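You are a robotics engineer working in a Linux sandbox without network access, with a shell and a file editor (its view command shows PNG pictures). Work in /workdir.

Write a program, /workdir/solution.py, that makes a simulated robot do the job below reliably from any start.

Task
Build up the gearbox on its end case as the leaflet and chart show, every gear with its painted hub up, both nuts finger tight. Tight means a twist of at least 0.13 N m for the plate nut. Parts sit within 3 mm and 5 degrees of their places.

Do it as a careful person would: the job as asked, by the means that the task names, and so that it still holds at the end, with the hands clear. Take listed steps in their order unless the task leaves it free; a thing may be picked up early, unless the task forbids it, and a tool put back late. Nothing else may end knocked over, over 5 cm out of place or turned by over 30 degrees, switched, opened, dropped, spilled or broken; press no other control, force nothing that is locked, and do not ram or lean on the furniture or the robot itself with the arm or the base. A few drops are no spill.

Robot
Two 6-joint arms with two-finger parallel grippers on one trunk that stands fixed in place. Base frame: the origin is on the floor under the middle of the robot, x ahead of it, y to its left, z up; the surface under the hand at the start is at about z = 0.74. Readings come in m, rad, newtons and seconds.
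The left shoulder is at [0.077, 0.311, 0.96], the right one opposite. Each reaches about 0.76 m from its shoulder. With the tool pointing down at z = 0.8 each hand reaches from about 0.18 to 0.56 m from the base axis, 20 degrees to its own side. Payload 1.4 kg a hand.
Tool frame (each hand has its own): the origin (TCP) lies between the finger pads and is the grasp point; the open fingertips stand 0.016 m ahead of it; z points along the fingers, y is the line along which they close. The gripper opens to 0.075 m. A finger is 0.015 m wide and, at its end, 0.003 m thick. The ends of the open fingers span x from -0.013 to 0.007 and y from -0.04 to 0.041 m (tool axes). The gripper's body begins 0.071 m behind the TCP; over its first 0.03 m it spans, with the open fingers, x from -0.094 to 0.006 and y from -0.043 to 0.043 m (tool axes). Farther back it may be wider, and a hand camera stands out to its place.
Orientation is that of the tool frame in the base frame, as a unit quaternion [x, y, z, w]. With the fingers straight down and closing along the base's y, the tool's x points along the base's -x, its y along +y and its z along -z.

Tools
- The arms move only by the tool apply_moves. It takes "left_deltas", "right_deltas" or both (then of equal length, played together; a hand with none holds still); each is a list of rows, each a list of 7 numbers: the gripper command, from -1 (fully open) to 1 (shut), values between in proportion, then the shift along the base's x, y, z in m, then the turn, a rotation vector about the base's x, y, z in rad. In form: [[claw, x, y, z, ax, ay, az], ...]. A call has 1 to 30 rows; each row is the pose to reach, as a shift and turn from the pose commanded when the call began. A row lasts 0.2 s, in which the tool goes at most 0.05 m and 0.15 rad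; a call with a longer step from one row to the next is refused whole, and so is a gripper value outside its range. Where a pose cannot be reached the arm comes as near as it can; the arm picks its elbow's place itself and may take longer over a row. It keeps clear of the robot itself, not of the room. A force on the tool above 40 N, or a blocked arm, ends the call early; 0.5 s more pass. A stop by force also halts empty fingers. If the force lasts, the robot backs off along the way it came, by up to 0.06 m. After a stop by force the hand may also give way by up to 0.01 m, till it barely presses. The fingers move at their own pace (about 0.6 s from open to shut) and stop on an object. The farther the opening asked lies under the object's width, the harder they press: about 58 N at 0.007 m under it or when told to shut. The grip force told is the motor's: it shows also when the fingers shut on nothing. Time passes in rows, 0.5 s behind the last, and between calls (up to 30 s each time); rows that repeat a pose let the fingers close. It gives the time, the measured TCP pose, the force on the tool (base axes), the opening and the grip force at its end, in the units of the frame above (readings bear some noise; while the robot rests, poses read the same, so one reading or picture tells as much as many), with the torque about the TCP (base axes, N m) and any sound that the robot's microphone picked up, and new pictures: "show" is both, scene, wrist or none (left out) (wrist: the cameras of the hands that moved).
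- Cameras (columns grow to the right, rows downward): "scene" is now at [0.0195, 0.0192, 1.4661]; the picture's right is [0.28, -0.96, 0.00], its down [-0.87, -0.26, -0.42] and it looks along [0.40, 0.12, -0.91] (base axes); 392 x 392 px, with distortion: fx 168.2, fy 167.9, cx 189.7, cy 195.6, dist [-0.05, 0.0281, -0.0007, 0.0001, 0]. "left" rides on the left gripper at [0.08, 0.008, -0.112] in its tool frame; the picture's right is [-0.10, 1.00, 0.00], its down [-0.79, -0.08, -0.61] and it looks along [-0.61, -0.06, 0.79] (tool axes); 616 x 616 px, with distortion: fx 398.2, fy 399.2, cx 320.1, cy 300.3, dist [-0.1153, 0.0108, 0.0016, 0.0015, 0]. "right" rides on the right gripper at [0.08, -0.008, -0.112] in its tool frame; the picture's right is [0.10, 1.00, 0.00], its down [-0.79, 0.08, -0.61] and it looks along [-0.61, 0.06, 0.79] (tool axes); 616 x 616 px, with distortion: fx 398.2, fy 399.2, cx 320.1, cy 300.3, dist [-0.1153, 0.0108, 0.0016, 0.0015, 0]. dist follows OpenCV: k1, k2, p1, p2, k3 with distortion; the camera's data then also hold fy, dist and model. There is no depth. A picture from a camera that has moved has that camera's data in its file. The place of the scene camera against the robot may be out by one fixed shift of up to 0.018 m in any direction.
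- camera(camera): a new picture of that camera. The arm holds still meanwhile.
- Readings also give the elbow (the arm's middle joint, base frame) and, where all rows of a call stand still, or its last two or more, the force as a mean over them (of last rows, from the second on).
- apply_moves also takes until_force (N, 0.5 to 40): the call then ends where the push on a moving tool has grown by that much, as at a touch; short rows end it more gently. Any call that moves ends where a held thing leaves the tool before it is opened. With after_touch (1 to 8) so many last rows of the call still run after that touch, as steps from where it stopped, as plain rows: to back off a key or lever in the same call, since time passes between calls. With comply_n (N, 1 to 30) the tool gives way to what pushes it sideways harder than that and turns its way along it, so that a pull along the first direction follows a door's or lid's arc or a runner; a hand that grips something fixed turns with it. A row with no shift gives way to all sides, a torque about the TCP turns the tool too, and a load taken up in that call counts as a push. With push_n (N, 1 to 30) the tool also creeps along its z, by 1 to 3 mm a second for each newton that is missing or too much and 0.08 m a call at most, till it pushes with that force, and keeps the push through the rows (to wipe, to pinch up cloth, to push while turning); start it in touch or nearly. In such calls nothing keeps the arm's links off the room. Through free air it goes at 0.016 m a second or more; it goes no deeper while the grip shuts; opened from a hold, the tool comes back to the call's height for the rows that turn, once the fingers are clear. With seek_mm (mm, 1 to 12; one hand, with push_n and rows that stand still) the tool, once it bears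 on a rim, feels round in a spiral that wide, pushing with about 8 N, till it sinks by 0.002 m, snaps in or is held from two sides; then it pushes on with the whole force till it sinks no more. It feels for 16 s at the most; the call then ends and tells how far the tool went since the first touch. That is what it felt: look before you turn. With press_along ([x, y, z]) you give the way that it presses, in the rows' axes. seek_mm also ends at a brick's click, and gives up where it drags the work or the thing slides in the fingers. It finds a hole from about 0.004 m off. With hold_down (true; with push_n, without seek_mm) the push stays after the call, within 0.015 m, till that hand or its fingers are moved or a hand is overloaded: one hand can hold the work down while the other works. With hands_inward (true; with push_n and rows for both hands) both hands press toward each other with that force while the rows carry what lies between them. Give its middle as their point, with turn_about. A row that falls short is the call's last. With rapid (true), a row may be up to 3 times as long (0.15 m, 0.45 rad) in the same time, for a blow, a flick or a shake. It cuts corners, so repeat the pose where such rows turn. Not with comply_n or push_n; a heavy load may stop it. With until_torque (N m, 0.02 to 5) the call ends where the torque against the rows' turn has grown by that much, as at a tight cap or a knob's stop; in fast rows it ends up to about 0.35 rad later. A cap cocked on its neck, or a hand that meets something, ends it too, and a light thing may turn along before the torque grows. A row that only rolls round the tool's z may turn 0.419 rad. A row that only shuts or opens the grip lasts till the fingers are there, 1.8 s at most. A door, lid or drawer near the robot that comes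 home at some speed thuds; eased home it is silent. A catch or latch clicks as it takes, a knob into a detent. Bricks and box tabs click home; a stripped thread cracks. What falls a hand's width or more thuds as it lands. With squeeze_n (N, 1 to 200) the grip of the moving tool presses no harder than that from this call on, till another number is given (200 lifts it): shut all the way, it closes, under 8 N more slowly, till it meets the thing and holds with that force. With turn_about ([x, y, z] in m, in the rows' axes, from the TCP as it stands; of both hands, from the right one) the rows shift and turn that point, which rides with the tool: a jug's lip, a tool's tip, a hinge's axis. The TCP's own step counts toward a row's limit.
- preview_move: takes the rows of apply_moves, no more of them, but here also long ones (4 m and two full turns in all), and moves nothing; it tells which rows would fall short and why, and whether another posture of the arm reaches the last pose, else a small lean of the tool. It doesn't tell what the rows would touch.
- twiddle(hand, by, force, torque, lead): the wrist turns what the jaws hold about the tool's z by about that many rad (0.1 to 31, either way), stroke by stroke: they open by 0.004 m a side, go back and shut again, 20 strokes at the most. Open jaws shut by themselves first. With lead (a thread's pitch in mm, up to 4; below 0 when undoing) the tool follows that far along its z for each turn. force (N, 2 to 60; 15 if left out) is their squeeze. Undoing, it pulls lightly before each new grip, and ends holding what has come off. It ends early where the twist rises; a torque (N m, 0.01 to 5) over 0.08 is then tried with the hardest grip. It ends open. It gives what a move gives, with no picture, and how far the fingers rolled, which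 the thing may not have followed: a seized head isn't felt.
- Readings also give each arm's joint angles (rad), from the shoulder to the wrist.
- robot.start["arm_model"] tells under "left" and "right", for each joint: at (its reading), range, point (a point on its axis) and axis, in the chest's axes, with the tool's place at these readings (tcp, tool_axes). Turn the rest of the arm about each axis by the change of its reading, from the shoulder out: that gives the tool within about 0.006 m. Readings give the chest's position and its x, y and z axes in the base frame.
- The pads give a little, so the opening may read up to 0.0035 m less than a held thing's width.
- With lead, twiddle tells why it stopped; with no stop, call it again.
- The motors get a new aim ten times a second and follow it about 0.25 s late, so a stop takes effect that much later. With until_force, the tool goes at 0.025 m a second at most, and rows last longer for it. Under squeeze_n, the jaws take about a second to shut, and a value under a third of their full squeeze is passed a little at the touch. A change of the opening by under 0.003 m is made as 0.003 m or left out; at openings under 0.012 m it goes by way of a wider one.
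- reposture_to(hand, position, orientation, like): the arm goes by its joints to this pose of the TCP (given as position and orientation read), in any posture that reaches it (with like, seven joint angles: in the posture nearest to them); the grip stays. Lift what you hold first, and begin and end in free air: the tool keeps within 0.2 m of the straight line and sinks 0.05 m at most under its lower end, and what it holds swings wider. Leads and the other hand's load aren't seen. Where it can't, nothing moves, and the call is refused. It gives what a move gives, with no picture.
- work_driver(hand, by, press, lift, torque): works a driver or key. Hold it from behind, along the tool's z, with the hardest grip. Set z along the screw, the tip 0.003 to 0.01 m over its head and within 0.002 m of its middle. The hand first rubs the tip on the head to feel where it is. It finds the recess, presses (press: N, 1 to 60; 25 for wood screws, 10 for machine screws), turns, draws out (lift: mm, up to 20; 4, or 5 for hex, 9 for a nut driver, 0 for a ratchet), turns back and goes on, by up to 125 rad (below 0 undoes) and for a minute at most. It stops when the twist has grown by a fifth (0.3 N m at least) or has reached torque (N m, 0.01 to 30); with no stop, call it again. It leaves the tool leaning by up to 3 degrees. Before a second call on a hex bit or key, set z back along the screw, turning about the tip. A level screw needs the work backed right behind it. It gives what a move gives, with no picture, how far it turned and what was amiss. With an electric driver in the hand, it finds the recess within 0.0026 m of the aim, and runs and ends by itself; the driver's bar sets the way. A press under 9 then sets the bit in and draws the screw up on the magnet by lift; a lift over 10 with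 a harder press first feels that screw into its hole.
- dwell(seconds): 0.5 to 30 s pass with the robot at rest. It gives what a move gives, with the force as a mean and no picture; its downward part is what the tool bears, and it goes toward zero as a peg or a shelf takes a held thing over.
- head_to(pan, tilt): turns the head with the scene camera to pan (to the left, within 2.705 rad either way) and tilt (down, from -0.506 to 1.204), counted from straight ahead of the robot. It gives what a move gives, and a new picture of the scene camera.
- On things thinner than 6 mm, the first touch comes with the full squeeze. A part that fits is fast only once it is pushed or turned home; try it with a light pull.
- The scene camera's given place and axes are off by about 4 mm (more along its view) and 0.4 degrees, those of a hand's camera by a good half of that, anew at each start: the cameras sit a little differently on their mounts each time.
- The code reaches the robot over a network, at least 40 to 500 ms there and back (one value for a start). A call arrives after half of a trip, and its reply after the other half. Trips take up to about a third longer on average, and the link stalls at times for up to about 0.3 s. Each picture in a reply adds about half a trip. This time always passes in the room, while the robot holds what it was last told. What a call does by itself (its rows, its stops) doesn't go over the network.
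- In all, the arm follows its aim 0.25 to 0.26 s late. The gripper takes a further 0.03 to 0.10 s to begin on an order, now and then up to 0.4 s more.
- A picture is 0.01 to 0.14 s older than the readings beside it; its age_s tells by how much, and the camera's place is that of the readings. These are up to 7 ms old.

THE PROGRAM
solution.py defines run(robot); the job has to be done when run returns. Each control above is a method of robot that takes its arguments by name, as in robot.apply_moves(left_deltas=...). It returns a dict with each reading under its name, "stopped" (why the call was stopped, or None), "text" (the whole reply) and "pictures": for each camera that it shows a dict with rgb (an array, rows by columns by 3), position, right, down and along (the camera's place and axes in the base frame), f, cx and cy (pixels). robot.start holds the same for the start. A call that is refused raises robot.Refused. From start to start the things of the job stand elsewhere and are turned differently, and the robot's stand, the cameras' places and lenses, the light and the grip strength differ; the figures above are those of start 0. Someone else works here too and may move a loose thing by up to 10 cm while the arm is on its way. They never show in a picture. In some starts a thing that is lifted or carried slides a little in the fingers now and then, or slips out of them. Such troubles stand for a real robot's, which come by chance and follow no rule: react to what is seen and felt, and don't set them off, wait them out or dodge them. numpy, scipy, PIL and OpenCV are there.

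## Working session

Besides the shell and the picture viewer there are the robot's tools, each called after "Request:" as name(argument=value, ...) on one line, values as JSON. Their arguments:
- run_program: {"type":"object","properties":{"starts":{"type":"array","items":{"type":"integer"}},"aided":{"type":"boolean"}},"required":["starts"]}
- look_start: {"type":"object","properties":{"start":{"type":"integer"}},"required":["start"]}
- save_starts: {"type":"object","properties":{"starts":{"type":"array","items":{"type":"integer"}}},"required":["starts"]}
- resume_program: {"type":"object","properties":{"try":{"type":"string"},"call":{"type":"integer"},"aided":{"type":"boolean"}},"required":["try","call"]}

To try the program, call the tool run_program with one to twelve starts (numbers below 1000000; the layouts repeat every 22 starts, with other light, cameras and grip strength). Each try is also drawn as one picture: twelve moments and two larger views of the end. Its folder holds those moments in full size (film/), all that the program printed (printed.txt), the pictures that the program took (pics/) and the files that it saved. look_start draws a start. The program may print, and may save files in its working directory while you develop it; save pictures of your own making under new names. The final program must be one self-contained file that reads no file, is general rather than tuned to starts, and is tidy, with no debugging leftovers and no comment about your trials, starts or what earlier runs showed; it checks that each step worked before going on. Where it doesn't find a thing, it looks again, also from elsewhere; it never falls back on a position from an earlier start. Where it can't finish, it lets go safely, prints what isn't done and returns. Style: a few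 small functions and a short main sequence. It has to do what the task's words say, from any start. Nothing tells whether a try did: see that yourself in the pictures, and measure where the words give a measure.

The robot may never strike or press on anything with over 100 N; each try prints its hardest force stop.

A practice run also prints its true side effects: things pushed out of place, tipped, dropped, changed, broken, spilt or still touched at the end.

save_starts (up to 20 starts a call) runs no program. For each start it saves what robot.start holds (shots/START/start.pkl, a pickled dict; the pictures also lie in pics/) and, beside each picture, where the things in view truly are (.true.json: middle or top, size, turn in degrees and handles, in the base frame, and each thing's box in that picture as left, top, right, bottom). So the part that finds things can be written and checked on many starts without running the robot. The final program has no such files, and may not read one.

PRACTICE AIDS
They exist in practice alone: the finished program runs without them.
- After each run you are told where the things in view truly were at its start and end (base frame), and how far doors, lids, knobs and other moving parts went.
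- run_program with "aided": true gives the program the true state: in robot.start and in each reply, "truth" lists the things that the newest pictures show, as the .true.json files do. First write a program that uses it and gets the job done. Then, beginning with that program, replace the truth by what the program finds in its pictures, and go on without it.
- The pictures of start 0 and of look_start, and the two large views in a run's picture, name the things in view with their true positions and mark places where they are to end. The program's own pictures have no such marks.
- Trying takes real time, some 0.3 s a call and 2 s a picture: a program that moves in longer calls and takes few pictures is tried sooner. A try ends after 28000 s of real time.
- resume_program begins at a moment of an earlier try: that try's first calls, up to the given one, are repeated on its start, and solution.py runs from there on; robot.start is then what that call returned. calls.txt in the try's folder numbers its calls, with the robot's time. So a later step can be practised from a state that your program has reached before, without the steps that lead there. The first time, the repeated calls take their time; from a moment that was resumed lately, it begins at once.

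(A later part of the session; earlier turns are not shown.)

```bash
cd /workdir && cat src/c_view.py src/d_find.py
```

```text
# ---------------------------------------------------------------- pictures

FINGER = np.array([[7, 0, 16], [7, 3, 16], [-4, 0, 16], [-4, 3, 16], [7, 0, -50], [7, 24, -50],
                   [-45, 0, -18], [-70, 0, -28], [-94, 0, -45], [-94, 22, -50]]) * MM
FINGERTIP = np.array([[5.1, 0.5, 15.7], [5.1, 2.8, 15.7], [-4.4, 0.3, 15.7], [6.6, 10, -15], [-30, 2, -5]]) * MM
FULL_OPENING, PALM_ROW = 0.075, 415
BENCH_TINT = np.array([1.0, 0.84, 0.53], np.float32)


def fingers(points, opening):
    """Points of one finger (across, outward, along) on both fingers, in the tool's frame."""
    return [(points + [0, opening / 2, 0]) * [1, way, 1] for way in (-1, 1)]


class View:
    """A hand camera's picture with the camera's pose."""

    def __init__(self, picture, model, q, play, load, opening):
        self.rgb, self.model, self.state = picture["rgb"], model, (q, play, load)
        self.focal, self.centre = np.array([picture["f"], picture["fy"]]), np.array([picture["cx"], picture["cy"]])
        self.lens, self.extra = np.array(picture["dist"], float), model.leftover(q)
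        self.update()
        self.clear = np.ones(self.rgb.shape[:2], np.uint8)
        for finger in fingers(FINGER, opening + (6 * MM if load else 0)):
            self.hide(placed(self.tool(), finger))
        self.clear[PALM_ROW:] = 0
        self.clear = cv2.erode(self.clear, np.ones((7, 7)), borderValue=0)
        self.white = self.find_white()

    def find_white(self):
        """How bright each channel is, judged by the bench top; red and green may be burnt out on most of it."""
        pixels = spread(np.arange(0, self.rgb.shape[1], 4), np.arange(0, PALM_ROW, 4))
        x, y, _ = self.on_bench(self.rays(pixels)).T
        rgb = self.rgb[pixels[:, 1], pixels[:, 0]][(abs(x - 0.5) < 0.25) & (abs(y - 0.17) < 0.52)] + 1.0
        red, green, blue = rgb.T
        wood = rgb[(abs(green / red - 0.88) < 0.15) & (abs(blue / green - 0.64) < 0.12) & (red > 110)]
        if len(wood) < 120:
            return np.full(3, 215.0)
        dimmest = wood[wood[:, 0] <= max(250, np.percentile(wood[:, 0], 3))]
        return np.median(dimmest / dimmest[:, 2:], 0) * np.median(wood[:, 2]) / BENCH_TINT

    def update(self):
        self.pose, self.slopes = self.model.camera(*self.state, self.extra)

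    def tool(self):
        return carried(self.pose, inverted(self.model.mount))

    def project(self, points):
        inner = (points - self.pose[0]) @ self.pose[1]
        x, y = np.clip(inner[:, :2] / np.maximum(inner[:, 2:], 1e-4), -1.3, 1.3).T
        (k1, k2, p1, p2), r2 = self.lens[:4], x * x + y * y
        scale = 1 + r2 * (k1 + k2 * r2) + 2 * p1 * y + 2 * p2 * x
        return np.c_[x * scale + p2 * r2, y * scale + p1 * r2] * self.focal + self.centre

    def rays(self, pixels):
        """Lines of sight in the camera's frame."""
        flat = ((pixels - self.centre) / self.focal).reshape(-1, 1, 2)
        flat = cv2.undistortPointsIter(flat, np.eye(3), self.lens, None, None, (3, 30, 1e-8))
        return np.c_[flat[:, 0], np.ones(len(flat))]

    def on_bench(self, rays):
        way = rays @ self.pose[1].T
        return self.pose[0] + way * (self.pose[0][2] - BENCH) / np.maximum(-way[:, 2:], 1e-3)

    def sample(self, image, pixels):
        pixels = pixels.astype(np.float32)
        return cv2.remap(image, pixels[..., 0], pixels[..., 1], cv2.INTER_LINEAR)

    def hide(self, points):
        """Marks what lies behind a convex thing as not seen."""
        if ((points - self.pose[0]) @ self.pose[1][:, 2] > 0.02).all():
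            cv2.fillConvexPoly(self.clear, cv2.convexHull(self.project(points).astype(np.int32)), 0)

    def sees(self, points):
        return self.sample(self.clear, self.project(points)[None])[0] > 0

    def colours(self):
        """The picture in even light; what is burnt out but not white is taken to be the bench top."""
        colours = cv2.transform(np.float32(self.rgb), np.diag(1 / self.white))
        burnt = (self.rgb[..., 0] > 250) & (self.rgb[..., 2] < 220)
        wood = colours[burnt, 2:] * BENCH_TINT / BENCH_TINT[2]
        colours[burnt] = np.maximum(colours[burnt], wood * (self.rgb[burnt] > 250))
        return colours

    def contrasts(self, paint):
        """The picture in which to look for edges: those of paint show best without light and shade."""
        colours = cv2.transform(np.float32(self.rgb), np.diag(1 / self.white))
        return colours - colours.mean(2, keepdims=True) if paint else np.sqrt(colours)

    def footprint(self):
        """Corners of the box round the part of the bench that is seen well."""
        eye, last = self.pose[0], self.rgb.shape[1] - 1
        reach = self.on_bench(self.rays(spread(np.linspace(0, last, 9), np.linspace(0, PALM_ROW, 5))))[:, :2] - eye[:2]
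        reach *= np.minimum(1, 2.1 * (eye[2] - BENCH) / length(reach))[:, None]
        return eye[:2] + reach.min(0), eye[:2] + reach.max(0)

    def from_above(self, corner, shape, cell, height=0.0):
        """The pixel under each cell of a level grid (rows along x, columns along y), worked out for every fourth."""
        x, y = (corner[k] + cell * np.arange(-2.5, shape[k] + 6, 4) for k in (0, 1))
        pixels = self.project(spread(x, y, [BENCH + height])).reshape(len(x), len(y), 2).astype(np.float32)
        return cv2.resize(pixels, None, fx=4, fy=4)[4:4 + shape[0], 4:4 + shape[1]]


def fingertip_shift(views):
    """How far the open fingertips lie from where the camera's given place puts them, in the tool's axes."""
    view, half = views[0], 16
    dark = -np.percentile([v.rgb.mean(2) for v in views], 70, axis=0).astype(np.float32)
    tips, found = [], []
    for finger in fingers(FINGERTIP, FULL_OPENING):
        outline = view.project(placed(view.tool(), finger))
        drawn = np.zeros(np.array(dark.shape) * 4, np.float32)
        cv2.fillConvexPoly(drawn, cv2.convexHull(np.rint(outline * 4 + 1.5).astype(np.int32)), 1)
        drawn = cv2.GaussianBlur(cv2.resize(drawn, dark.shape[::-1], interpolation=cv2.INTER_AREA), (0, 0), 1.0)
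        x, y = outline[0].astype(int)
        scores = cv2.matchTemplate(dark[y - 2 * half:y + 2 * half, x - 2 * half:x + 2 * half],
                                   drawn[y - half:y + half, x - half:x + half], cv2.TM_CCOEFF_NORMED)
        tips.append(finger[0])
        found.append(outline[0] + peak(scores)[0][::-1] - half)
    seen, slopes = jacobian(lambda d: view.project(placed(view.tool(), tips + d)).ravel(), np.zeros(3))
    return np.linalg.lstsq(slopes, np.ravel(found) - seen, rcond=None)[0]


def woodiness(colours):
    """From 0 to 1: how much a colour is like the bench top's, in light or shade."""
    r, g, b = cv2.split(np.log(colours / BENCH_TINT + 0.02))
    return np.exp(-sum(np.square(off * off) for off in ((r - g) / 0.16, (g - b - 0.02) / 0.22, (g + 0.1) / 0.55)))


# ---------------------------------------------------------------- the map of the bench top's grain

class Grain:
    """The fine pattern of the bench top as one view shows it, on a level grid."""

    def __init__(self, view, cell):
        low, high = view.footprint()
        self.view, self.cell, self.first = view, cell, np.floor(low / cell).astype(int)
        pixels = view.from_above(self.first * cell, ((high - low) / cell).astype(int) + 2, cell)
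        colours = view.sample(cv2.GaussianBlur(view.colours(), (0, 0), 0.7), pixels)
        bare = ((woodiness(colours) > 0.3) & (view.sample(view.clear, pixels) > 0)).astype(np.uint8)
        bare = cv2.morphologyEx(bare, cv2.MORPH_CLOSE, disc(2 * MM / cell))
        self.bare = cv2.erode(bare, disc(8 * MM / cell), borderValue=0)
        grey = np.log((colours[..., 1] + colours[..., 2]) / 2 + 0.02) * self.bare
        fine, coarse = (cv2.GaussianBlur(grey, (0, 0), s) / (cv2.GaussianBlur(np.float32(self.bare), (0, 0), s) + 1e-4)
                        for s in (1.0, 6.0))
        pattern = (fine - coarse) * self.bare
        self.image = pattern / (0.02 + cv2.GaussianBlur(pattern * pattern, (0, 0), 4.0) / 0.02)

    def window(self, image, first, size):
        """A square of the grid, with zeros where it lies outside this view's part."""
        row, column = first - self.first
        shift = np.float32([[1, 0, -column], [0, 1, -row]])
        return cv2.warpAffine(image, shift, (size, size), flags=cv2.INTER_NEAREST)

    def rays(self, cells):
        return placed(inverted(self.view.pose), np.c_[cells * self.cell, np.full(len(cells), BENCH)])

    def match(self, other, within, size=40):
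        """The places that both views show, as a list of none or one link."""
        reach, pairs = int(within / self.cell) + 1, []
        low = np.maximum(self.first, other.first - reach)
        high = np.minimum(self.first + self.bare.shape, other.first + other.bare.shape + reach) - size
        for first in spread(*(np.arange(a, b, size * 2 // 3) for a, b in zip(low, high))):
            if self.window(self.bare, first, size).mean() < 0.5 or other.window(other.bare, first, size).mean() < 0.4:
                continue
            scores = cv2.matchTemplate(other.window(other.image, first - reach, size + 2 * reach),
                                       self.window(self.image, first, size), cv2.TM_CCORR_NORMED)
            at, score = peak(scores)
            if score > 0.45 and 0 < at.min() and at.max() < 2 * reach:
                pairs.append([first + (size - 1) / 2, first + (size - 1) / 2 + at - reach])
        if len(pairs) < 6:
            return []
        here, there = np.array(pairs).transpose(1, 0, 2)
        good = cv2.estimateAffine2D(here.copy(), there.copy(), ransacReprojThreshold=1.0 + reach / 20)[1].ravel() > 0
        return [(self.view, self.rays(here[good]), other.view, other.rays(there[good]))] if good.sum() >= 6 else []


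def disc(radius):
    return cv2.getStructuringElement(cv2.MORPH_ELLIPSE, (2 * int(round(radius)) + 1,) * 2)


def peak(scores):
    """Row and column of the highest score, between cells, and that score."""
    at = np.array(np.unravel_index(np.argmax(scores), scores.shape))
    top, fine = scores[tuple(at)], at.astype(float)
    for axis, step in enumerate(np.eye(2, dtype=int)):
        if 0 < at[axis] < scores.shape[axis] - 1:
            before, after = scores[tuple(at - step)], scores[tuple(at + step)]
            fine[axis] += (before - after) / (2 * (before - 2 * top + after) - 1e-9)
    return fine, top


def bench_spots(view, rays):
    """Where rays meet the bench, how that moves with the camera's shift and turn, and how far off it is."""
    spots = view.on_bench(rays)
    way = spots - view.pose[0]
    shift = np.eye(3)[:2] - way[:, :2, None] / way[:, 2, None, None] * UP
    return spots[:, :2], np.concatenate([shift, np.cross(way[:, None], shift)], 2), length(way)


def adjust(views, links, rounds, slack):
    """Fits the views' poses and their arms' models so that linked landmarks meet; other views stay put."""
    models = list({id(v.model): v.model for v in views}.values())
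    owns = {id(m): np.arange(30) + 30 * k for k, m in enumerate(models)}
    owns.update({id(v): np.arange(6) + 30 * len(models) + 6 * k for k, v in enumerate(views)})
    prior = block_diag(*[m.weight for m in models], *[np.diag(Model.SCATTER ** -2.0)] * len(views))
    x = np.concatenate([m.values for m in models] + [v.extra for v in views])
    mean = np.concatenate([m.mean for m in models] + [np.zeros(6)] * len(views))
    for k in range(rounds):
        H, g = prior.copy(), prior @ (x - mean)
        for a, rays_a, b, rays_b in links:
            (spots_a, slopes_a, far_a), (spots_b, slopes_b, far_b) = bench_spots(a, rays_a), bench_spots(b, rays_b)
            miss, sigma = spots_a - spots_b, np.hypot(far_a, far_b) / 500 + 0.3 * MM
            weight = 1 / np.hypot(sigma, length(miss) / max(1.0, slack * 0.5 ** k))
            D = np.concatenate([slopes_a, -slopes_b], 2)
            # Misses count in proportion to the cameras' height, or the whole map would shrink.
            D[:, :, [2, 8]] -= miss[:, :, None] / (a.pose[0][2] + b.pose[0][2] - 2 * BENCH)
            D = (D * weight[:, None, None]).reshape(-1, 12)
            chain = np.zeros((12, len(x)))
            for view, rows in ((a, chain[:6]), (b, chain[6:])):
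                if id(view) in owns:
                    rows[:, owns[id(view.model)]], rows[:, owns[id(view)]] = view.slopes, view.slopes[:, :6]
            H += chain.T @ (D.T @ D) @ chain
            g += chain.T @ (D.T @ (miss * weight[:, None]).ravel())
        x = x - np.linalg.solve(H, g)
        for model in models:
            model.values = x[owns[id(model)]]
        for view in views:
            view.extra = x[owns[id(view)]]
            view.update()
    doubt = np.linalg.inv(H)
    for model in models:
        model.mean, model.weight = model.values, np.linalg.inv(doubt[np.ix_(owns[id(model)], owns[id(model)])])
    for view in views:
        view.model.leftovers = np.vstack([np.r_[view.state[0], view.extra], view.model.leftovers])


def calibrate(views):
    """Learns both arms' true poses from views that overlap; gives the views' grain, to be the map."""
    models = list({id(v.model): v.model for v in views}.values())
    for model in models:
        model.mount = model.mount[0] - fingertip_shift([v for v in views if v.model is model]), model.mount[1]
    for cell, within in ((2.0, 60), (1.6, 12), (1.2, 4)):
        for view in views:
            view.update()
        pairs = combinations([Grain(view, cell * MM) for view in views], 2)
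        links = [link for a, b in pairs for link in a.match(b, within * MM)]
        for model in models:
            model.doubt()
        adjust(views, links, 10, within)
    return [Grain(view, cell * MM) for view in views]


def locate(view, grains):
    """Refines a new view's pose, and with it the arm's model, against the map."""
    grain, size = Grain(view, grains[0].cell), 400
    first = grain.first + np.array(grain.bare.shape) // 2 - size // 2
    own = grain.window(grain.bare, first, size)
    best = sorted(grains, key=lambda g: np.count_nonzero(g.window(g.bare, first, size) & own))[-5:]
    links = [link for other in best for link in grain.match(other, 6 * MM)]
    adjust([view], links, 6, 6)
    return sum(len(link[1]) for link in links)


# ---------------------------------------------------------------- finding things

def band(inner, outer):
    return lambda x, y: (inner ** 2 <= x * x + y * y) & (x * x + y * y <= outer ** 2)


def frame(inner, outer):
    return lambda x, y: ~((abs(x) < inner[0]) & (abs(y) < inner[1])) & (abs(x) < outer[0]) & (abs(y) < outer[1])


def twin(shape, apart):
    return lambda x, y: shape(x, abs(y) - apart)


@dataclass(frozen=True, eq=False)
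class Kind:
    """A kind of part: it is held by its neck, above its floor. Its looks are (height, colour class, area) in mm.
    A part that has fallen over is a kind of its own, in whose frame the `proper` kind has the pose `lie`."""
    name: str
    radius: float
    height: float
    neck: float
< truncated lines 286-348 >
...)
        return near * ramp(saturation, least - 0.1, least + 0.05) * ramp(value, 0.15, 0.3)

    if name in PAINTS:
        return tinted(*PAINTS[name])
    pale = ramp(saturation, 0.36, 0.22)
    if name == "brass":
        golden = tinted(50, 16, 0.15) * ramp(value, 0.3, 0.45) * (1 - 0.8 * wood)
        return np.maximum(golden, pale * ramp(value, 0.8, 1.0))
    dark = ramp(value, 0.55, 0.35)
    return {"wood": wood, "odd": 1 - wood, "ground": np.maximum(wood, 0.8 * dark), "dark": dark, "lit": 1 - dark,
            "white": pale * ramp(value, 0.45, 0.65), "steel": pale * ramp(value, 0.25, 0.4),
            "grey": np.maximum(pale, ramp(value, 0.4, 0.25))}[name]


PAINTS = {"red": (0, 12, 0.45), "pink": (0, 22, 0.25), "orange": (24, 10, 0.35), "yellow": (54, 10, 0.35),
          "green": (135, 35, 0.3), "blue": (220, 30, 0.3)}


class Plan:
    """The colour classes on the bench as seen from above, fused over views."""

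    def __init__(self, views, low, high, cell):
        self.views, self.low, self.cell, self.open = views, np.array(low), cell, 1.0
        self.shape, self.layers = tuple(((high - self.low) / cell).astype(int)), {}

    def sights(self, height):
        """Each view with the part of the grid that it covers, the pixels there and how well they are seen."""
        for view in self.views:
            first, last = (np.clip(((c - self.low) / self.cell).astype(int), 0, self.shape) for c in view.footprint())
            if (last > first + 1).all():
                corner, eye = self.low + first * self.cell, view.pose[0] - UP * BENCH
                pixels = view.from_above(corner, last - first, self.cell, height * MM)
                x, y = (np.float32(corner[k] - eye[k] + self.cell * np.arange(last[k] - first[k])) for k in (0, 1))
                near = 1 / (x[:, None] ** 2 + y ** 2 + np.float32(eye[2] ** 2))
                weight = view.sample(view.clear, pixels) * near * near * near * np.float32(0.1 * eye[2] ** 4)
                yield view, np.s_[first[0]:last[0], first[1]:last[1]], pixels, weight

    def layer(self, height, name):
        """A colour class at that height, and how well each cell is seen."""
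        if (height, name) not in self.layers:
            total, seen = np.zeros((2, *self.shape), np.float32)
            for view, part, pixels, weight in self.sights(height):
                total[part] += view.sample(colour_class(view.colours()[:PALM_ROW], name), pixels) * weight
                seen[part] += weight
            self.layers[height, name] = np.uint8([255 * total / (seen + 1e-9), 255 * np.minimum(seen / 0.02, 1)])
        return self.layers[height, name] / np.float32(255)

    def scores(self, kind, yaw=0.0):
        """From 0 to 1 for each cell: how much it looks like the middle of such a thing."""
        reach = int((kind.radius + 16 * MM) / self.cell)
        steps = np.arange(-reach, reach + 1) * self.cell / MM
        x, y = (spread(steps, steps) @ rot_z(yaw)[:2, :2]).T
        score = 1.0
        for height, name, area in kind.looks:
            kernel = area(x, y).reshape(len(steps), -1).astype(np.float32)
            share, seen = self.layer(height, name)
            fits, seen = (cv2.filter2D(image, -1, kernel / kernel.sum()) for image in (share * seen, seen))
            score = score * np.clip(fits / np.maximum(seen, 0.4 if name == "wood" else 0.7), 0, 1)
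        return score

    def cells(self, points):
        """Column and row of these places."""
        return np.rint((np.asarray(points)[..., :2] - self.low) / self.cell).astype(np.int32)[..., ::-1]

    def places(self, mask):
        return self.low + np.argwhere(mask) * self.cell

    def bare(self):
        """Where the bench top is seen to be bare."""
        wood, seen = self.layer(5, "wood")
        return (wood * seen > 0.8).astype(np.uint8)

    def bench(self):
        """The outline of the largest stretch of bench top, as corners."""
        _, labels, stats, _ = cv2.connectedComponentsWithStats(cv2.morphologyEx(self.bare(), cv2.MORPH_OPEN, disc(0.01 / self.cell)))
        return cv2.convexHull(self.places(labels == 1 + stats[1:, -1].argmax()).astype(np.float32))[:, 0]

    def within(self, outline, taken=(), doubtful=()):
        """Keeps later finds inside an outline and off the discs (x, y, radius) that are taken; doubtful places count less."""
        self.open = cv2.erode(cv2.fillConvexPoly(np.zeros(self.shape, np.float32), self.cells(outline), 1), disc(8 * MM / self.cell))
        for x, y, radius in taken:
            cv2.circle(self.open, self.cells((x, y)).tolist(), int(radius / self.cell), 0, -1)
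        for place in doubtful:
            self.open *= cv2.circle(np.ones_like(self.open), self.cells(place).tolist(), int(12 * MM / self.cell), 0.5, -1)
        return self

    def find(self, kind, count=1, yaws=(0.0,)):
        """The best places for such things, as (score, position, yaw)."""
        all_scores = np.array([self.scores(kind, yaw) for yaw in yaws])
        scores, found = all_scores.max(0) * self.open, []
        for _ in range(count):
            at, score = peak(scores)
            row, column = np.rint(at).astype(int)
            found.append((score, self.low + at * self.cell, yaws[all_scores[:, row, column].argmax()]))
            cv2.circle(scores, (int(column), int(row)), int(1.5 * kind.radius / self.cell), 0, -1)
        return found


# ---------------------------------------------------------------- measuring by edges

def arc(x, y, z, radius, middle=0.0, half=np.pi, count=28):
    """Points on a level circle, each with the edge's direction there."""
    a = middle + half * (2 * (np.arange(count) + 0.5) / count - 1)
    return np.c_[x + radius * np.cos(a), y + radius * np.sin(a), z + 0 * a, -np.sin(a), np.cos(a), 0 * a]


def segment(a, b, count):
    a, b = np.array(a), np.array(b)
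    return np.c_[a + (b - a) * ((np.arange(count) + 0.5) / count)[:, None], np.tile(unit(b - a), (count, 1))]


def bearing_of(vector):
    return np.arctan2(vector[1], vector[0])


def flanks(x, y, low, high, radius, eye, count):
    """The two upright edges of a cylinder, as seen from `eye`."""
    way = eye[:2] - (x, y)
    angles = bearing_of(way) + np.arccos(min(1, radius / length(way))) * np.array([-1, 1])
    feet = np.c_[x + radius * np.cos(angles), y + radius * np.sin(angles)]
    return np.vstack([segment([*foot, low], [*foot, high], count) for foot in feet])


def rectangle(half_x, half_y, z, count):
    corners = np.array([[-1, -1, 1], [1, -1, 1], [1, 1, 1], [-1, 1, 1]]) * [half_x, half_y, z]
    return np.vstack([segment(a, b, count) for a, b in zip(corners, np.roll(corners, -1, 0))])


def block_outline(half_x, half_y, height, eye):
    """The outline of a flat block: its foot on the sides that face the eye, its top on the others."""
    edges = rectangle(half_x, half_y, height, 20)
    edges[np.cross(eye - edges[:, :3], edges[:, 3:])[:, 2] > 0, 2] = 0
    return edges


def trace(view, image, points, directions, reach):
    """The strongest edge near each point: its pixel, its normal, and whether there is one."""
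    pixels = view.project(points)
    along = unit(view.project(points + directions * 1e-4) - pixels)
    normals, steps = along[:, ::-1] * [-1, 1], np.arange(-reach - 1, reach + 1.1, 0.5)
    profile = sum(view.sample(image, (pixels + k * along)[:, None] + normals[:, None] * steps[:, None]) for k in (-1, 0, 1))
    slope, steps = length(profile[:, 2:] - profile[:, :-2]) / 3, steps[1:-1]
    crests = np.where(slope[:, 1:-1] >= np.maximum(slope[:, :-2], slope[:, 2:]), slope[:, 1:-1], 0)
    best = (crests * np.exp(-0.8 * (steps[1:-1] / reach) ** 2)).argmax(1) + 1
    before, top, after = (slope[np.arange(len(best)), best + k] for k in (-1, 0, 1))
    offset = steps[best] + np.clip((before - after) / (2 * (before - 2 * top + after) - 1e-9), -1, 1) / 2
    return pixels + normals * offset[:, None], normals, view.sees(points) & (crests.max(1) > 0.025)


def fit_edges(views, outline, pose, doubt, reaches, paint=False):
    """Shifts and turns a thing, within `doubt`, till its outline lies on edges; gives its pose and the share that does."""
    x, doubt = np.zeros(6), np.array(doubt) + 1e-6
    for reach in reaches:
        now, found = shifted(pose, x), []
        for view in views:
            edges = outline(placed(inverted(now), view.pose[0]))
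            pixels, normals, good = trace(view, view.contrasts(paint), placed(now, edges[:, :3]), edges[:, 3:] @ now[1].T, reach)
            found.append((view, edges[good, :3], pixels[good], normals[good]))

        def misses(by):
            moved = shifted(pose, by)
            return np.concatenate([((v.project(placed(moved, p)) - at) * n).sum(1) for v, p, at, n in found])

        for _ in range(4):
            miss, slopes = jacobian(misses, x)
            weight = 1 / (1 + (miss / (reach / 4)) ** 2)
            x -= np.linalg.solve((slopes.T * weight) @ slopes + np.diag(doubt ** -2.0),
                                 slopes.T @ (weight * miss) + x / doubt ** 2)
    now = shifted(pose, x)
    shown = sum(v.sees(placed(now, outline(placed(inverted(now), v.pose[0]))[:, :3])).sum() for v in views)
    return now, (abs(misses(x)) < 0.8).sum() / max(shown, 12)


def standing(position, yaw=0.0, height=0.0):
    return np.r_[position[:2], BENCH + height], rot_z(yaw)


Post = namedtuple("Post", "x y radius foot top")


def post(*sizes):
    return Post(*np.array(sizes) * MM)


SHORT, LEFT, RIGHT = post(-35.5, 49.5, 9.9, 30, 54), post(0, 29, 9.9, 30, 157), post(0, -29, 9.9, 30, 157)
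PILLARS = [post(0, y, 11, 20, 143) for y in (92, -92)]
STUDS = [post(0, y, 4.9, 153, 163) for y in (92, -92)]
MIDDLE = post(0, 0, 0, 143, 163)


def case_outline(eye, covered=0.0, capped=False):
    """The case's edges; the long shafts are hidden up to the height `covered`, the pillars' tops if it is capped."""
    edges, cap = [block_outline(78 * MM, 128 * MM, 8 * MM, eye)], np.eye(6)[2] * MIDDLE.foot
    for x, y, radius, foot, top in (LEFT, RIGHT):
        edges += [arc(x, y, top, 7.85 * MM), flanks(x, y, np.clip(covered, 70 * MM, top - 4 * MM), top - 3 * MM, radius, eye, 12)]
    edges += [arc(x, y, top, 4 * MM, count=14) for x, y, _, _, top in STUDS]
    if capped:
        edges += [part_outline(PLATE, eye - cap[:3]) + cap]
    else:
        edges += [arc(x, y, top, 10 * MM, bearing_of(eye[:2] - (x, y)), 2.2) for x, y, _, _, top in PILLARS]
    return np.vstack(edges + ([] if covered > SHORT.top else [arc(SHORT.x, SHORT.y, SHORT.top, 7.85 * MM)]))


def hexagon():
    """The corners of the nut's top, and the edges between them."""
    corners = arc(0, 0, NUT.height, NUT.neck / np.cos(np.pi / 6), np.pi / 6, count=6)[:, :3]
    return corners, [segment(a, b, 5) for a, b in zip(corners, np.roll(corners, -1, 0))]


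def fallen_nut_outline(eye):
    """The nut's edges that it does not itself hide from an eye on any side; its flange has a rounded rim."""
    (corners, sides), rim = hexagon(), arc(0, 0, 1.2 * MM, 10.3 * MM, count=40)
    out = unit(np.cross(rim[:, 3:], eye - rim[:, :3]))
    rim[:, :3] += 1.25 * MM * out * np.sign((out * rim[:, :3])[:, :2].sum(1, keepdims=True))
    bores = [arc(0, 0, z * MM, radius * MM, count=18) for z, radius in ((13, 5), (0, 5.9))]
    edges = np.vstack(sides + [segment(c * [1, 1, 0.25], c, 5) for c in corners] + bores + [rim])
    sight = edges[:, None, :3] / MM + unit(eye - edges[:, :3])[:, None] * np.arange(1, 24)[:, None]
    core = abs(sight @ arc(0, 0, 0, 1, count=6)[:3, :3].T).max(2) < 8.2
    solid = (sight[..., 2] > 0.3) & (sight[..., 2] < np.where(core, 12.7, 2.2)) & (length(sight[..., :2]) < 10.5)
    return edges[~solid.any(1)]


def part_outline(kind, eye):
    """A part's edges in its own frame: the origin under its middle, z up."""
    near = bearing_of(eye)

    def ring(z, radius, side=0, half=np.pi, y=0):
        return arc(0, y * MM, z * MM, radius * MM, near + side * np.pi, half, int(9 * half))

    if kind.proper is NUT:
        edges = fallen_nut_outline(placed(inverted(kind.lie), eye))
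        return np.c_[placed(kind.lie, edges[:, :3]), edges[:, 3:] @ kind.lie[1].T]
    if kind.proper:
        return np.vstack([ring(20, 10.7, 0, 1.5), ring(19.4, 10.3, 1, 1.5)])
    if kind is PLATE:
        holes = [ring(10, radius, y=y) for y, radius in ((29, 21.35), (-29, 21.35), (92, 5.15), (-92, 5.15))]
        return np.vstack([block_outline(28 * MM, 108 * MM, kind.height, eye)] + holes)
    if kind is NUT:
        corners, sides = hexagon()
        sides += [segment(c * [1, 1, 0.3], c * [1, 1, 0.85], 5) for c in corners if np.cos(bearing_of(c) - near) > -0.45]
        return np.vstack(sides + [ring(13, 5), ring(0, 11, 0, 1)] + [ring(1.3, 11.55, side, 0.9) for side in (0.45, -0.45)])
    steep = eye[2] - kind.height > 0.1 * length(eye)
    if kind is SLEEVE:
        wall, edges = (1, 9, 13.9), [ring(10, 13.1, 1, 1.2), ring(0.1, 13.8, 0, 1.3), ring(10, 11.2, 0, 0.7)]
        edges += [ring(0.8, 10.2, 1, 0.7)] if eye[2] > 0.55 * length(eye) else []
    elif kind is HUB:
        wall, edges = (0, 10, 28), [ring(10, 28, 1, 1.5), ring(0, 27.8, 0, 1), ring(10, 11.2), ring(10, 20), ring(10, 27.9, 0, 1.5)]
    elif kind is BEARING:
        wall, edges = (1, 11, 21), [ring(12, 20, 1, 1.1), ring(0.65, 21, 0, 1.2), ring(12, 13.25), ring(12, 17.9), ring(11, 10.2, 1, 1.2)]
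    else:
        bore = [ring(20, 10.5, 0, 1.2), ring(19.2, 10.25, 1, 1.5)] if kind is WHITE else [ring(20, 12.1)]
        wall, edges = (12.5, 19.5, 15.2), [ring(20, 15.1, 1, 1.4), ring(11.4, 15.2, 0, 1.3)] + bore
    return np.vstack(edges[:None if steep else 2] + [flanks(0, 0, *np.array(wall) * MM, eye, 6)])


def likeliest(view, outline, pose, moves, paint):
    """The one of these shifts and turns of a thing that puts its outline on the most edges."""
    edges = outline(placed(inverted(pose), view.pose[0]))
    points, ways = edges[:, :3] @ pose[1].T, edges[:, 3:] @ pose[1].T
    along = unit(view.project(pose[0] + points + ways * 1e-4) - view.project(pose[0] + points))
    moved = points @ Rotation.from_rotvec(moves[:, 3:]).as_matrix().transpose(0, 2, 1) + (pose[0] + moves[:, :3])[:, None]
    pixels = view.project(moved.reshape(-1, 3)).reshape(len(moves), -1, 2)
    image = cv2.GaussianBlur(view.contrasts(paint), (0, 0), 0.8) / 8
    across, down = (view.sample(cv2.Sobel(image, -1, *way) * view.clear[..., None], pixels) for way in ((1, 0), (0, 1)))
    slope = length(down * along[:, :1] - across * along[:, 1:])
    return shifted(pose, moves[np.tanh(slope / 0.025).mean(1).argmax()])


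def measure(view, outline, pose, moves, doubt, paint=False):
    """Where a thing lies in a close picture, at or near this pose, and the share of its outline that was found."""
    stayed = fit_edges([view], outline, pose, doubt, (4, 3, 2), paint)
    moved = fit_edges([view], outline, likeliest(view, outline, pose, moves, paint), np.array(doubt) * 2, (3, 2, 2), paint)
    return moved if moved[1] > max(stayed[1] + 0.1, 0.48) else stayed
```

```bash
cd /workdir && sed -n 12,90p src/d_find.py; cat src/e_arm.py src/f_plan.py
```

```text
    return lambda x, y: shape(x, abs(y) - apart)


@dataclass(frozen=True, eq=False)
class Kind:
    """A kind of part: it is held by its neck, above its floor. Its looks are (height, colour class, area) in mm.
    A part that has fallen over is a kind of its own, in whose frame the `proper` kind has the pose `lie`."""
    name: str
    radius: float
    height: float
    neck: float
    floor: float
    mass: float
    looks: tuple
    proper: object = None
    lie: tuple = None


def gear(paint, teeth):
    neck, floor, face = (15, 10, (10, "grey", band(17, teeth - 2))) if teeth > 20 else (teeth, 0, (5, "grey", band(14, 18)))
    return Kind(paint + " gear", (teeth + 1) * MM, 20 * MM, neck * MM, floor * MM, teeth ** 2 * 2.9e-4,
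                ((20, paint, band(12.4, 14.8)), (20, "dark", band(0, 8)), (5, "wood", band(teeth + 7, teeth + 13)), face))


WHITE, YELLOW, GREEN, BLUE, ORANGE, RED = (gear(paint, teeth) for paint, teeth in (
    ("white", 18), ("yellow", 23), ("green", 27), ("blue", 31), ("orange", 35), ("red", 40)))
PAINTED = YELLOW, GREEN, BLUE, ORANGE, RED
SLEEVE = Kind("sleeve", 14 * MM, 10 * MM, 14 * MM, 0, 0.02,
              ((10, "dark", band(10.8, 13.2)), (5, "wood", band(19, 25))))
HUB = Kind("brass hub", 28 * MM, 10 * MM, 28 * MM, 0, 0.15,
           ((10, "grey", band(12.5, 18.5)), (10, "brass", band(21.5, 26.5)), (5, "wood", band(34, 40))))
BEARING = Kind("bearing", 21 * MM, 12 * MM, 21 * MM, 0, 0.08,
               ((12.5, "pink", band(14.5, 18)), (12.5, "grey", band(10.8, 12)), (5, "wood", band(27, 33))))
NUT = Kind("nut", 11 * MM, 13 * MM, 8.5 * MM, 4.5 * MM, 0.02,
           ((12.5, "dark", band(0, 3.5)), (12.5, "brass", band(6.3, 8.3)), (12.5, "lit", band(6.3, 8.3)),
            (5, "wood", band(14, 18)), (5, "wood", band(16, 22))))
PLATE = Kind("plate", 112 * MM, 10 * MM, 7.5 * MM, 3.5 * MM, 0.25,
             ((10, "grey", frame((22, 54), (27, 106))), (5, "wood", twin(band(0, 14), 29)),
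              (5, "wood", frame((34, 114), (42, 122)))))
CASE = Kind("case", 150 * MM, 163 * MM, 0, 0, 0,
            ((5, "dark", frame((62, 118), (76, 126))), (5, "wood", frame((84, 134), (94, 144))),
             (20, "grey", frame((0, 0), (35, 90)))))


def upset(kind, **changes):
    return replace(kind, name="upset " + kind.name, proper=kind, **{"lie": (UP * kind.height, rot_y(np.pi)), **changes})


def upset_gear(kind):
    """A gear on its hub is taken by its teeth."""
    rim = kind.radius / MM
    return upset(kind, neck=(rim - 1) * MM, floor=8 * MM,
                 looks=((20, "steel", band(11.5, 16)), (20, "steel", band(11.5, rim - 3)), (20, "dark", band(0, 8)),
                        (15, "ground", band(rim + 5, rim + 11))))


LUMP = (10, "odd", band(0, 7)), (10, "lit", band(4, 8)), (5, "ground", band(16, 20)), (5, "ground", band(18, 24))
UPSET_NUT = upset(NUT, neck=11 * MM)
LYING_NUT = replace(NUT, name="lying nut", height=22 * MM, neck=9.5 * MM, floor=3 * MM, looks=LUMP, proper=NUT,
                    lie=(np.array([-7, 0, 11.5]) * MM, rot_y(1.825) @ rot_z(np.pi / 2)))
FALLEN = {NUT: LYING_NUT, **{kind: upset_gear(kind) for kind in (WHITE, *PAINTED) if 2 * kind.radius < FULL_OPENING}}


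def ramp(values, low, high):
    return np.clip((values - low) / (high - low), 0, 1)


def colour_class(colours, name):
    """From 0 to 1: how well each colour fits the class of that name."""
    wood = woodiness(colours)
    hue, saturation, value = cv2.split(cv2.cvtColor(colours, cv2.COLOR_RGB2HSV))

    def tinted(middle, width, least):
        near = ramp(abs((hue - middle + 180) % 360 - 180), width * 1.4, width * 0.8)
        return near * ramp(saturation, least - 0.1, least + 0.05) * ramp(value, 0.15, 0.3)

    if name in PAINTS:
        return tinted(*PAINTS[name])
    pale = ramp(saturation, 0.36, 0.22)
# ---------------------------------------------------------------- moving an arm

STIFFNESS = np.array([80, 80, 80, 10, 10, 10.0])
LIFT = np.eye(6)[1]
SETTLING = np.array([0, 2, 4, 0, 1, 0]) * 1e-3
RUN_UP = np.array([12, 20, -20, 20, -20, 20]) * 1e-3


class Arm:
    """One arm: it keeps track of its commanded angles and moves to true poses."""

    def __init__(self, robot, hand):
        self.robot, self.hand, self.side = robot, hand, 1 if hand == "left" else -1
        start, picture = robot.start, robot.start["pictures"][hand]
        tool = np.array(start[hand + "_position"]), Rotation.from_quat(start[hand + "_orientation"]).as_matrix()
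        axes = Rotation.from_matrix(np.array([picture[k] for k in ("right", "down", "along")]).T).as_matrix()
        self.model = Model(self.side, carried(inverted(tool), (np.array(picture["position"]), axes)))
        self.gap, self.held, self.view, self.trim = FULL_OPENING, None, None, np.zeros(6)
        self.read(start)
        self.aim, self.adrift = self.q, True

    def read(self, reply):
        self.q, self.opening = np.delete(reply[self.hand + "_joint angles"], 2), reply[self.hand + "_gripper_width"]
        self.reply = reply

    def load(self):
        return self.held.kind.mass if self.held else 0.0

    def state(self):
        return self.q, np.clip((self.q - self.aim) / 0.008, -1, 1), self.load()

    def tool(self):
        return self.model.tool(*self.state())

    def droop(self, q, load):
        """How far the joints come to rest from their command."""
        return SETTLING + (self.model.torques(q, load) - self.model.torques(q, 0)) / STIFFNESS

    def friction(self, q):
        """How far each joint's command must lead for it to move."""
        weight = abs(self.model.torques(q, self.load()))
        return np.array([6.5, 12 + 1.2 * weight[1], 12 + 1.1 * weight[2], 16.5, 10, 10]) * 1e-3

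    def aim_for(self, pose, push=0.0):
        """The command that brings the tool to a true pose, or as near as the joints allow, to push down there."""
        load = self.load() - push / 9.8
        q = self.model.readings_for(pose, load)
        return np.clip(q - self.droop(q, load), Q_MIN + 0.025, Q_MAX - 0.025)

    def play(self, aims, look=False, **options):
        """Commands these angles, a row each or more where a step is long; False if the robot stopped or fell short."""
        aims = self.through(aims)
        for first in range(0, len(aims), 30):
            batch, origin = aims[first:first + 30], forward(self.side, self.aim)
            rows = [[1 - 2 * self.gap / FULL_OPENING, *difference(forward(self.side, q), origin)] for q in batch]
            show = "wrist" if look and first + 30 >= len(aims) else "none"
            try:
                reply = self.robot.apply_moves(**{self.hand + "_deltas": np.array(rows).tolist()}, show=show, **options)
            except self.robot.Refused as why:
                self.adrift = True
                raise Trouble(f"a move was refused: {why}")
            self.read(reply)
            done = not reply["stopped"] and "out of reach" not in reply["text"]
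            self.aim = batch[-1] if done else self.q
            self.adrift |= not done
            if not done:
                break
        if look:
            shown = reply if show == "wrist" else self.robot.camera(camera=self.hand)
            self.view = View(shown["pictures"][self.hand], self.model, *self.state(), self.opening)
        return done

    def reposture(self, q):
        """Goes to these angles by a move that sets the command outright, if the robot finds a way."""
        position, R = forward(self.side, q)
        with suppress(self.robot.Refused):
            self.read(self.robot.reposture_to(hand=self.hand, position=position.tolist(), like=np.insert(q, 2, 0).tolist(),
                                              orientation=Rotation.from_matrix(R).as_quat().tolist()))
            self.aim, self.adrift = q, False

    def between(self, a, b):
        """Even steps by the joints, each short enough for a row."""
        for count in range(1, 99):
            aims = np.linspace(a, b, count + 1)
            poses = [forward(self.side, q) for q in aims]
            steps = np.array([difference(*pair) for pair in zip(poses[1:], poses)])
            if length(steps[:, :3]).max() < 0.047 and length(steps[:, 3:]).max() < 0.145:
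                return list(aims[1:])

    def through(self, aims):
        """Rows from the present command through these."""
        return [q for a, b in zip([self.aim] + aims, aims) for q in self.between(a, b)]

    def line(self, start, pose, stride):
        """Poses on the straight way from one to another."""
        way = difference(pose, start)
        count = int(max(length(way[:3]) / stride, length(way[3:]) / (4 * stride))) + 1
        return [shifted(start, way * k / count) for k in range(count + 1)]

    def follow(self, poses, push=0.0, **options):
        """Goes along true poses; each joint's command leads by its friction."""
        aims = np.array([self.aim_for(pose, push) for pose in poses])
        steps = np.diff(aims, axis=0)
        ways = np.clip(8 * steps / (abs(steps).max() + 1e-6), -1, 1)
        aims = [q + self.friction(q) * way for q, way in zip(aims[1:], ways)]
        return self.play(aims + aims[-1:], **options)

    def glide(self, pose, stride=15 * MM, **options):
        return self.follow(self.line(self.tool(), pose, stride), **options)

    def sweep(self):
        """The tool's shift per radian of the shoulder's lifting joint."""
        tool, points, axes = linkage(self.side, self.q)
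        return np.cross(axes[1], tool[0] - points[1])

    def settle(self, pose, above=0.0, **options):
        """Comes to rest over a pose. Each joint runs up from the same side as always, and learns what it falls short."""
        lift = LIFT * above / self.sweep()[2]
        aim = self.aim_for(pose) + lift
        lead = self.friction(aim) * np.sign(RUN_UP) + self.trim
        back = aim - RUN_UP - lead
        run = [aim + lead - RUN_UP * share for share in (1, 0.75, 0.5, 0.25, 0, 0)]
        self.play([(self.aim + back) / 2, back, back] + run, **options)
        short = self.model.readings_for(pose) + lift - self.model.readings_for(self.tool())
        self.trim = np.clip(self.trim + 0.3 * np.clip(short, -0.012, 0.012), -0.012, 0.012)

    def poise(self, pose, above, within):
        """Comes to rest so that the shoulder alone can lower the tool onto a pose; False if it keeps missing."""
        for _ in range(5):
            self.settle(pose, above)
            off = self.tool()[0] - pose[0]
            miss = off - self.sweep() * off[2] / self.sweep()[2]
            note('   poise', np.r_[miss[:2], off[2]] * 1e3, self.trim * 1e3)
            if length(miss) < within:
                break
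        return length(miss) < 3 * MM

    def lower(self, height, push, **options):
        """Lowers the tool by the shoulder alone, while friction holds the other joints, and pushes there."""
        lever = -self.sweep()[2]
        lead = (self.tool()[0][2] - height) / lever + push * lever / STIFFNESS[1]
        return self.play([self.aim + LIFT * lead * share for share in (0.2, 0.4, 0.6, 0.8, 1, 1)], **options)

    def land(self, pose, push):
        """Brings the open jaws down round a part: by the shoulder alone, unless that would sweep a finger across it."""
        self.glide(raised(pose, 17 * MM), 10 * MM)
        if abs(self.sweep() @ pose[1][:, 1]) < 0.3 * abs(self.sweep()[2]):
            self.poise(pose, 12 * MM, 2 * MM)
            self.lower(pose[0][2], push)
        else:
            self.glide(pose, 3 * MM, push=push)

    def grip(self, gap, **options):
        self.gap = min(gap, FULL_OPENING)
        self.play([self.aim] * 3, **options)


# ---------------------------------------------------------------- keeping clear, and choosing grips

def finger_points():
    """Points over one finger's inner and outer face."""
    points = []
    for z, back in zip(np.linspace(16, -50, 10), (-4, -12, -21, -30, -39, -52, -72, -94, -94, -94)):
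        for x in np.linspace(back, 6, int((6 - back) / 10) + 2):
            points += [(x, 0, z), (x, 3 + (16 - z) * 0.3 * np.interp(x, (back, 0), (0.3 if z > -35 else 1, 1)), z)]
    return np.array(points) * MM


FINGER_SKIN = finger_points()
# Balls that fill the gripper's body, its camera and the wrist: x, y, z, radius.
BODY = np.r_[np.c_[spread(np.linspace(-88, 0, 9), np.linspace(-39, 39, 7), [-68, -86]), np.full(126, 7)],
             [(-44, 0, z, 36) for z in (-115, -140, -166)],
             [(x, y, z, 14) for x, z in ((25, -120), (50, -120), (84, -116), (84, -124)) for y in (-10, 10)]] * MM
# Where each hand rests: x, y, z of the tool, heading and lean in degrees.
RESTS = {1: (0.25, 0.52, 1.0, 5, 3), -1: (0.25, -0.34, 1.0, 0, 3)}
LEANS = np.radians([-20, -10, 0, 10, 20, 25, 30, 35, 40, 44, 48, 51, 54, 57])


def balls(side, pose, q, gap):
    """The hand and forearm as balls (x, y, z, radius) in the base frame."""
    skin = np.vstack(fingers(FINGER_SKIN, gap))
    elbow, wrist, palm = linkage(side, q)[1][2:5]
    limb = np.r_[np.linspace(elbow, wrist, 6), [(wrist + palm) / 2]]
    return np.c_[np.r_[placed(pose, np.r_[skin, BODY[:, :3]]), limb], np.r_[np.zeros(len(skin)), BODY[:, 3], [0.042] * 7]]


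def clearance(side, balls, obstacles):
    """The least room between an arm's balls and upright cylinders (x, y, radius, top), the other arm at rest, or the bench."""
    other = np.linspace(SHOULDER[:2] * [1, -side], RESTS[-side][:2], 5)
    obstacles = np.r_[obstacles, [(x, y, 0.11, 0.6) for x, y in other]]
    near = obstacles[cdist(obstacles[:, :2], balls[::9, :2]).min(1) < 0.16]
    beside, above = cdist(balls[:, :2], near[:, :2]) - near[:, 2], balls[:, 2:3] - BENCH - near[:, 3]
    room = np.hypot(np.maximum(beside, 0), np.maximum(above, 0)) + np.minimum(np.maximum(beside, above), 0)
    room = np.minimum(room.min(1, initial=1.0), np.where(balls[:, 3] > 0, balls[:, 2] - BENCH, 1.0))
    return (room - balls[:, 3]).min()


def in_hand(kind, lean):
    """A part's pose in the tool's frame when it is held with this lean, the fingertips on its floor."""
    R = facing(0, lean)
    corner = np.array([3.5 * (lean - 0.9), 0, max(0, -9.5 * lean)]) * MM + UP * kind.floor
    return inverted((corner - R @ [5.5 * MM, 0, 16 * MM], R))


def makeshift(kind, lean):
    """A hold that only serves to take a part from an awkward place: across the plate, or short of a far part's middle."""
    change = (np.zeros(3), rot_z(np.pi / 2)) if kind is PLATE else (np.array([3 * MM * (lean > 0.6), 0, 0]), np.eye(3))
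    return carried(in_hand(kind, lean), change)


def rolled(part):
    """For a held part that had fallen over: how nearly upright a roll of the hand can bring it (1 is fully),
    and the bench under it then, as a pose in the tool's frame."""
    proper = Part(part.kind.proper, carried(part.pose, part.kind.lie))
    axis, (leans, ahead) = proper.pose[1][:, 2], ((-0.55, 0.95), 0) if proper.kind is NUT else ((-1.03,), 32 * MM)
    R = max((facing(0, lean).T for lean in leans), key=lambda R: axis @ R[:, 2])
    hull = placed(proper.pose, proper.hull()) @ R
    floor = min(hull[:, 2].min(), (FINGER_SKIN @ R)[:, 2].min() - 2 * MM)
    return axis @ R[:, 2], (R @ [hull[:, 0].mean() + ahead, 0, floor], R)


def thickness(kind, inner):
    """How thick a part is between the jaws."""
    return 56 * MM if kind is PLATE and abs(inner[1][1, 0]) > 0.7 else 2 * kind.neck


def lean_of(inner):
    return np.arctan2(-inner[1][0, 2], -inner[1][2, 2])


def holding(inner, place, yaw):
    """The tool's pose at which a held part stands upright at a place."""
    return carried((place, rot_z(yaw)), inverted(inner))


@dataclass
class Site:
    """Where a part is taken or left, at one of the `yaws` if any are given. The jaws open by `spare`; the hand comes
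    down by `rise`, may stop short by one of the `falls`, turns by `swing` either way, and needs `room` all round."""
    place: np.ndarray
    obstacles: np.ndarray
    spare: float
    yaws: tuple = ()
    rise: float = 40 * MM
    falls: tuple = (0.0,)
    swing: float = 0.0
    room: float = 3 * MM


Grip = namedtuple("Grip", "cost arm inner yaw fall")


def cheapest(grips):
    return min(grips, key=lambda grip: grip.cost)


def strain(arm, pose):
    """How awkward a pose is for the arm."""
    q = arm.model.readings_for(pose)
    if slack(q) < 0.05:
        return np.inf
    return 0.05 / slack(q) + 3 * max(0, 1.1 - q[2]) ** 2 + (q[4] - np.pi / 2) ** 2 + 0.1 * q[5] ** 2


def best_grip(arm, kind, inner, site):
    """The best heading for an arm that holds a part so at a site; its cost is infinite if there is none."""
    tries, best, gap = [], Grip(np.inf, arm, inner, 0, 0), thickness(kind, inner) + site.spare
    for yaw in site.yaws or bearing_of(site.place - arm.model.shoulder) + np.radians(np.arange(-105, 106, 7.5)):
        poses = [holding(inner, site.place, yaw + by) for by in {-site.swing, 0, site.swing}]
        cost = max(strain(arm, raised(pose, by)) for pose in poses for by in (0, site.rise))
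        tries.append((cost + 2.5 * (lean_of(inner) - 0.4) ** 2, yaw, poses))
    for (cost, yaw, poses), fall in product(sorted(tries, key=lambda t: t[0]), site.falls):
        if cost + 20 * fall < best.cost:
            room = min(clearance(arm.side, balls(arm.side, low, arm.model.readings_for(low), gap), site.obstacles)
                       for low in (raised(pose, fall) for pose in poses))
            if room > site.room:
                best = cheapest([best, Grip(cost + 20 * fall + max(0, 1 - room / 0.01) ** 2 * 2, arm, inner, yaw, fall)])
    return best


def grips(arms, kind, site, hold=in_hand, leans=LEANS):
    """The possible ways to hold a part at a site, the best first."""
    ways = [best_grip(arm, kind, hold(kind, lean), site) for arm in arms for lean in leans]
    return sorted((grip for grip in ways if grip.cost < np.inf), key=lambda grip: grip.cost)


def route(arm, pose, obstacles):
    """Commands for a way to a pose that rises over everything in between, and the least room along it."""
    start, best = arm.tool(), (-1.0, None)
    for height, draw in spread([0.965, 1.0, 1.04], [0, 0.08, 0.16]):
        tops = []
        for position, R in (start, pose):
            out = (position - arm.model.shoulder) * [1, 1, 0]
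            back = min(draw, max(length(out) - 0.35, 0)) * out / length(out)
            tops.append((np.r_[(position - back)[:2], max(height, position[2])], R))
        up, down = ([arm.aim_for(p) for p in arm.line(*leg, 0.035)] for leg in ((start, tops[0]), (tops[1], pose)))
        aims, room = arm.through(up[1:] + down[:1] + down), 20 * MM
        for q in aims[len(arm.through(up[1:2])) - 1:]:
            tool = arm.model.tool(q + arm.droop(q, arm.load()))
            ends = min(length(tool[0] - end[0]) for end in (start, pose))
            body = np.vstack([balls(arm.side, tool, q, arm.opening)] + ([arm.held.balls(tool)] if arm.held else []))
            room = min(room, clearance(arm.side, body, obstacles) + max(0, 20 * MM - ends / 4))
        best = max(best, (room, aims), key=lambda b: b[0])
        if room > 19 * MM:
            break
    return best
```

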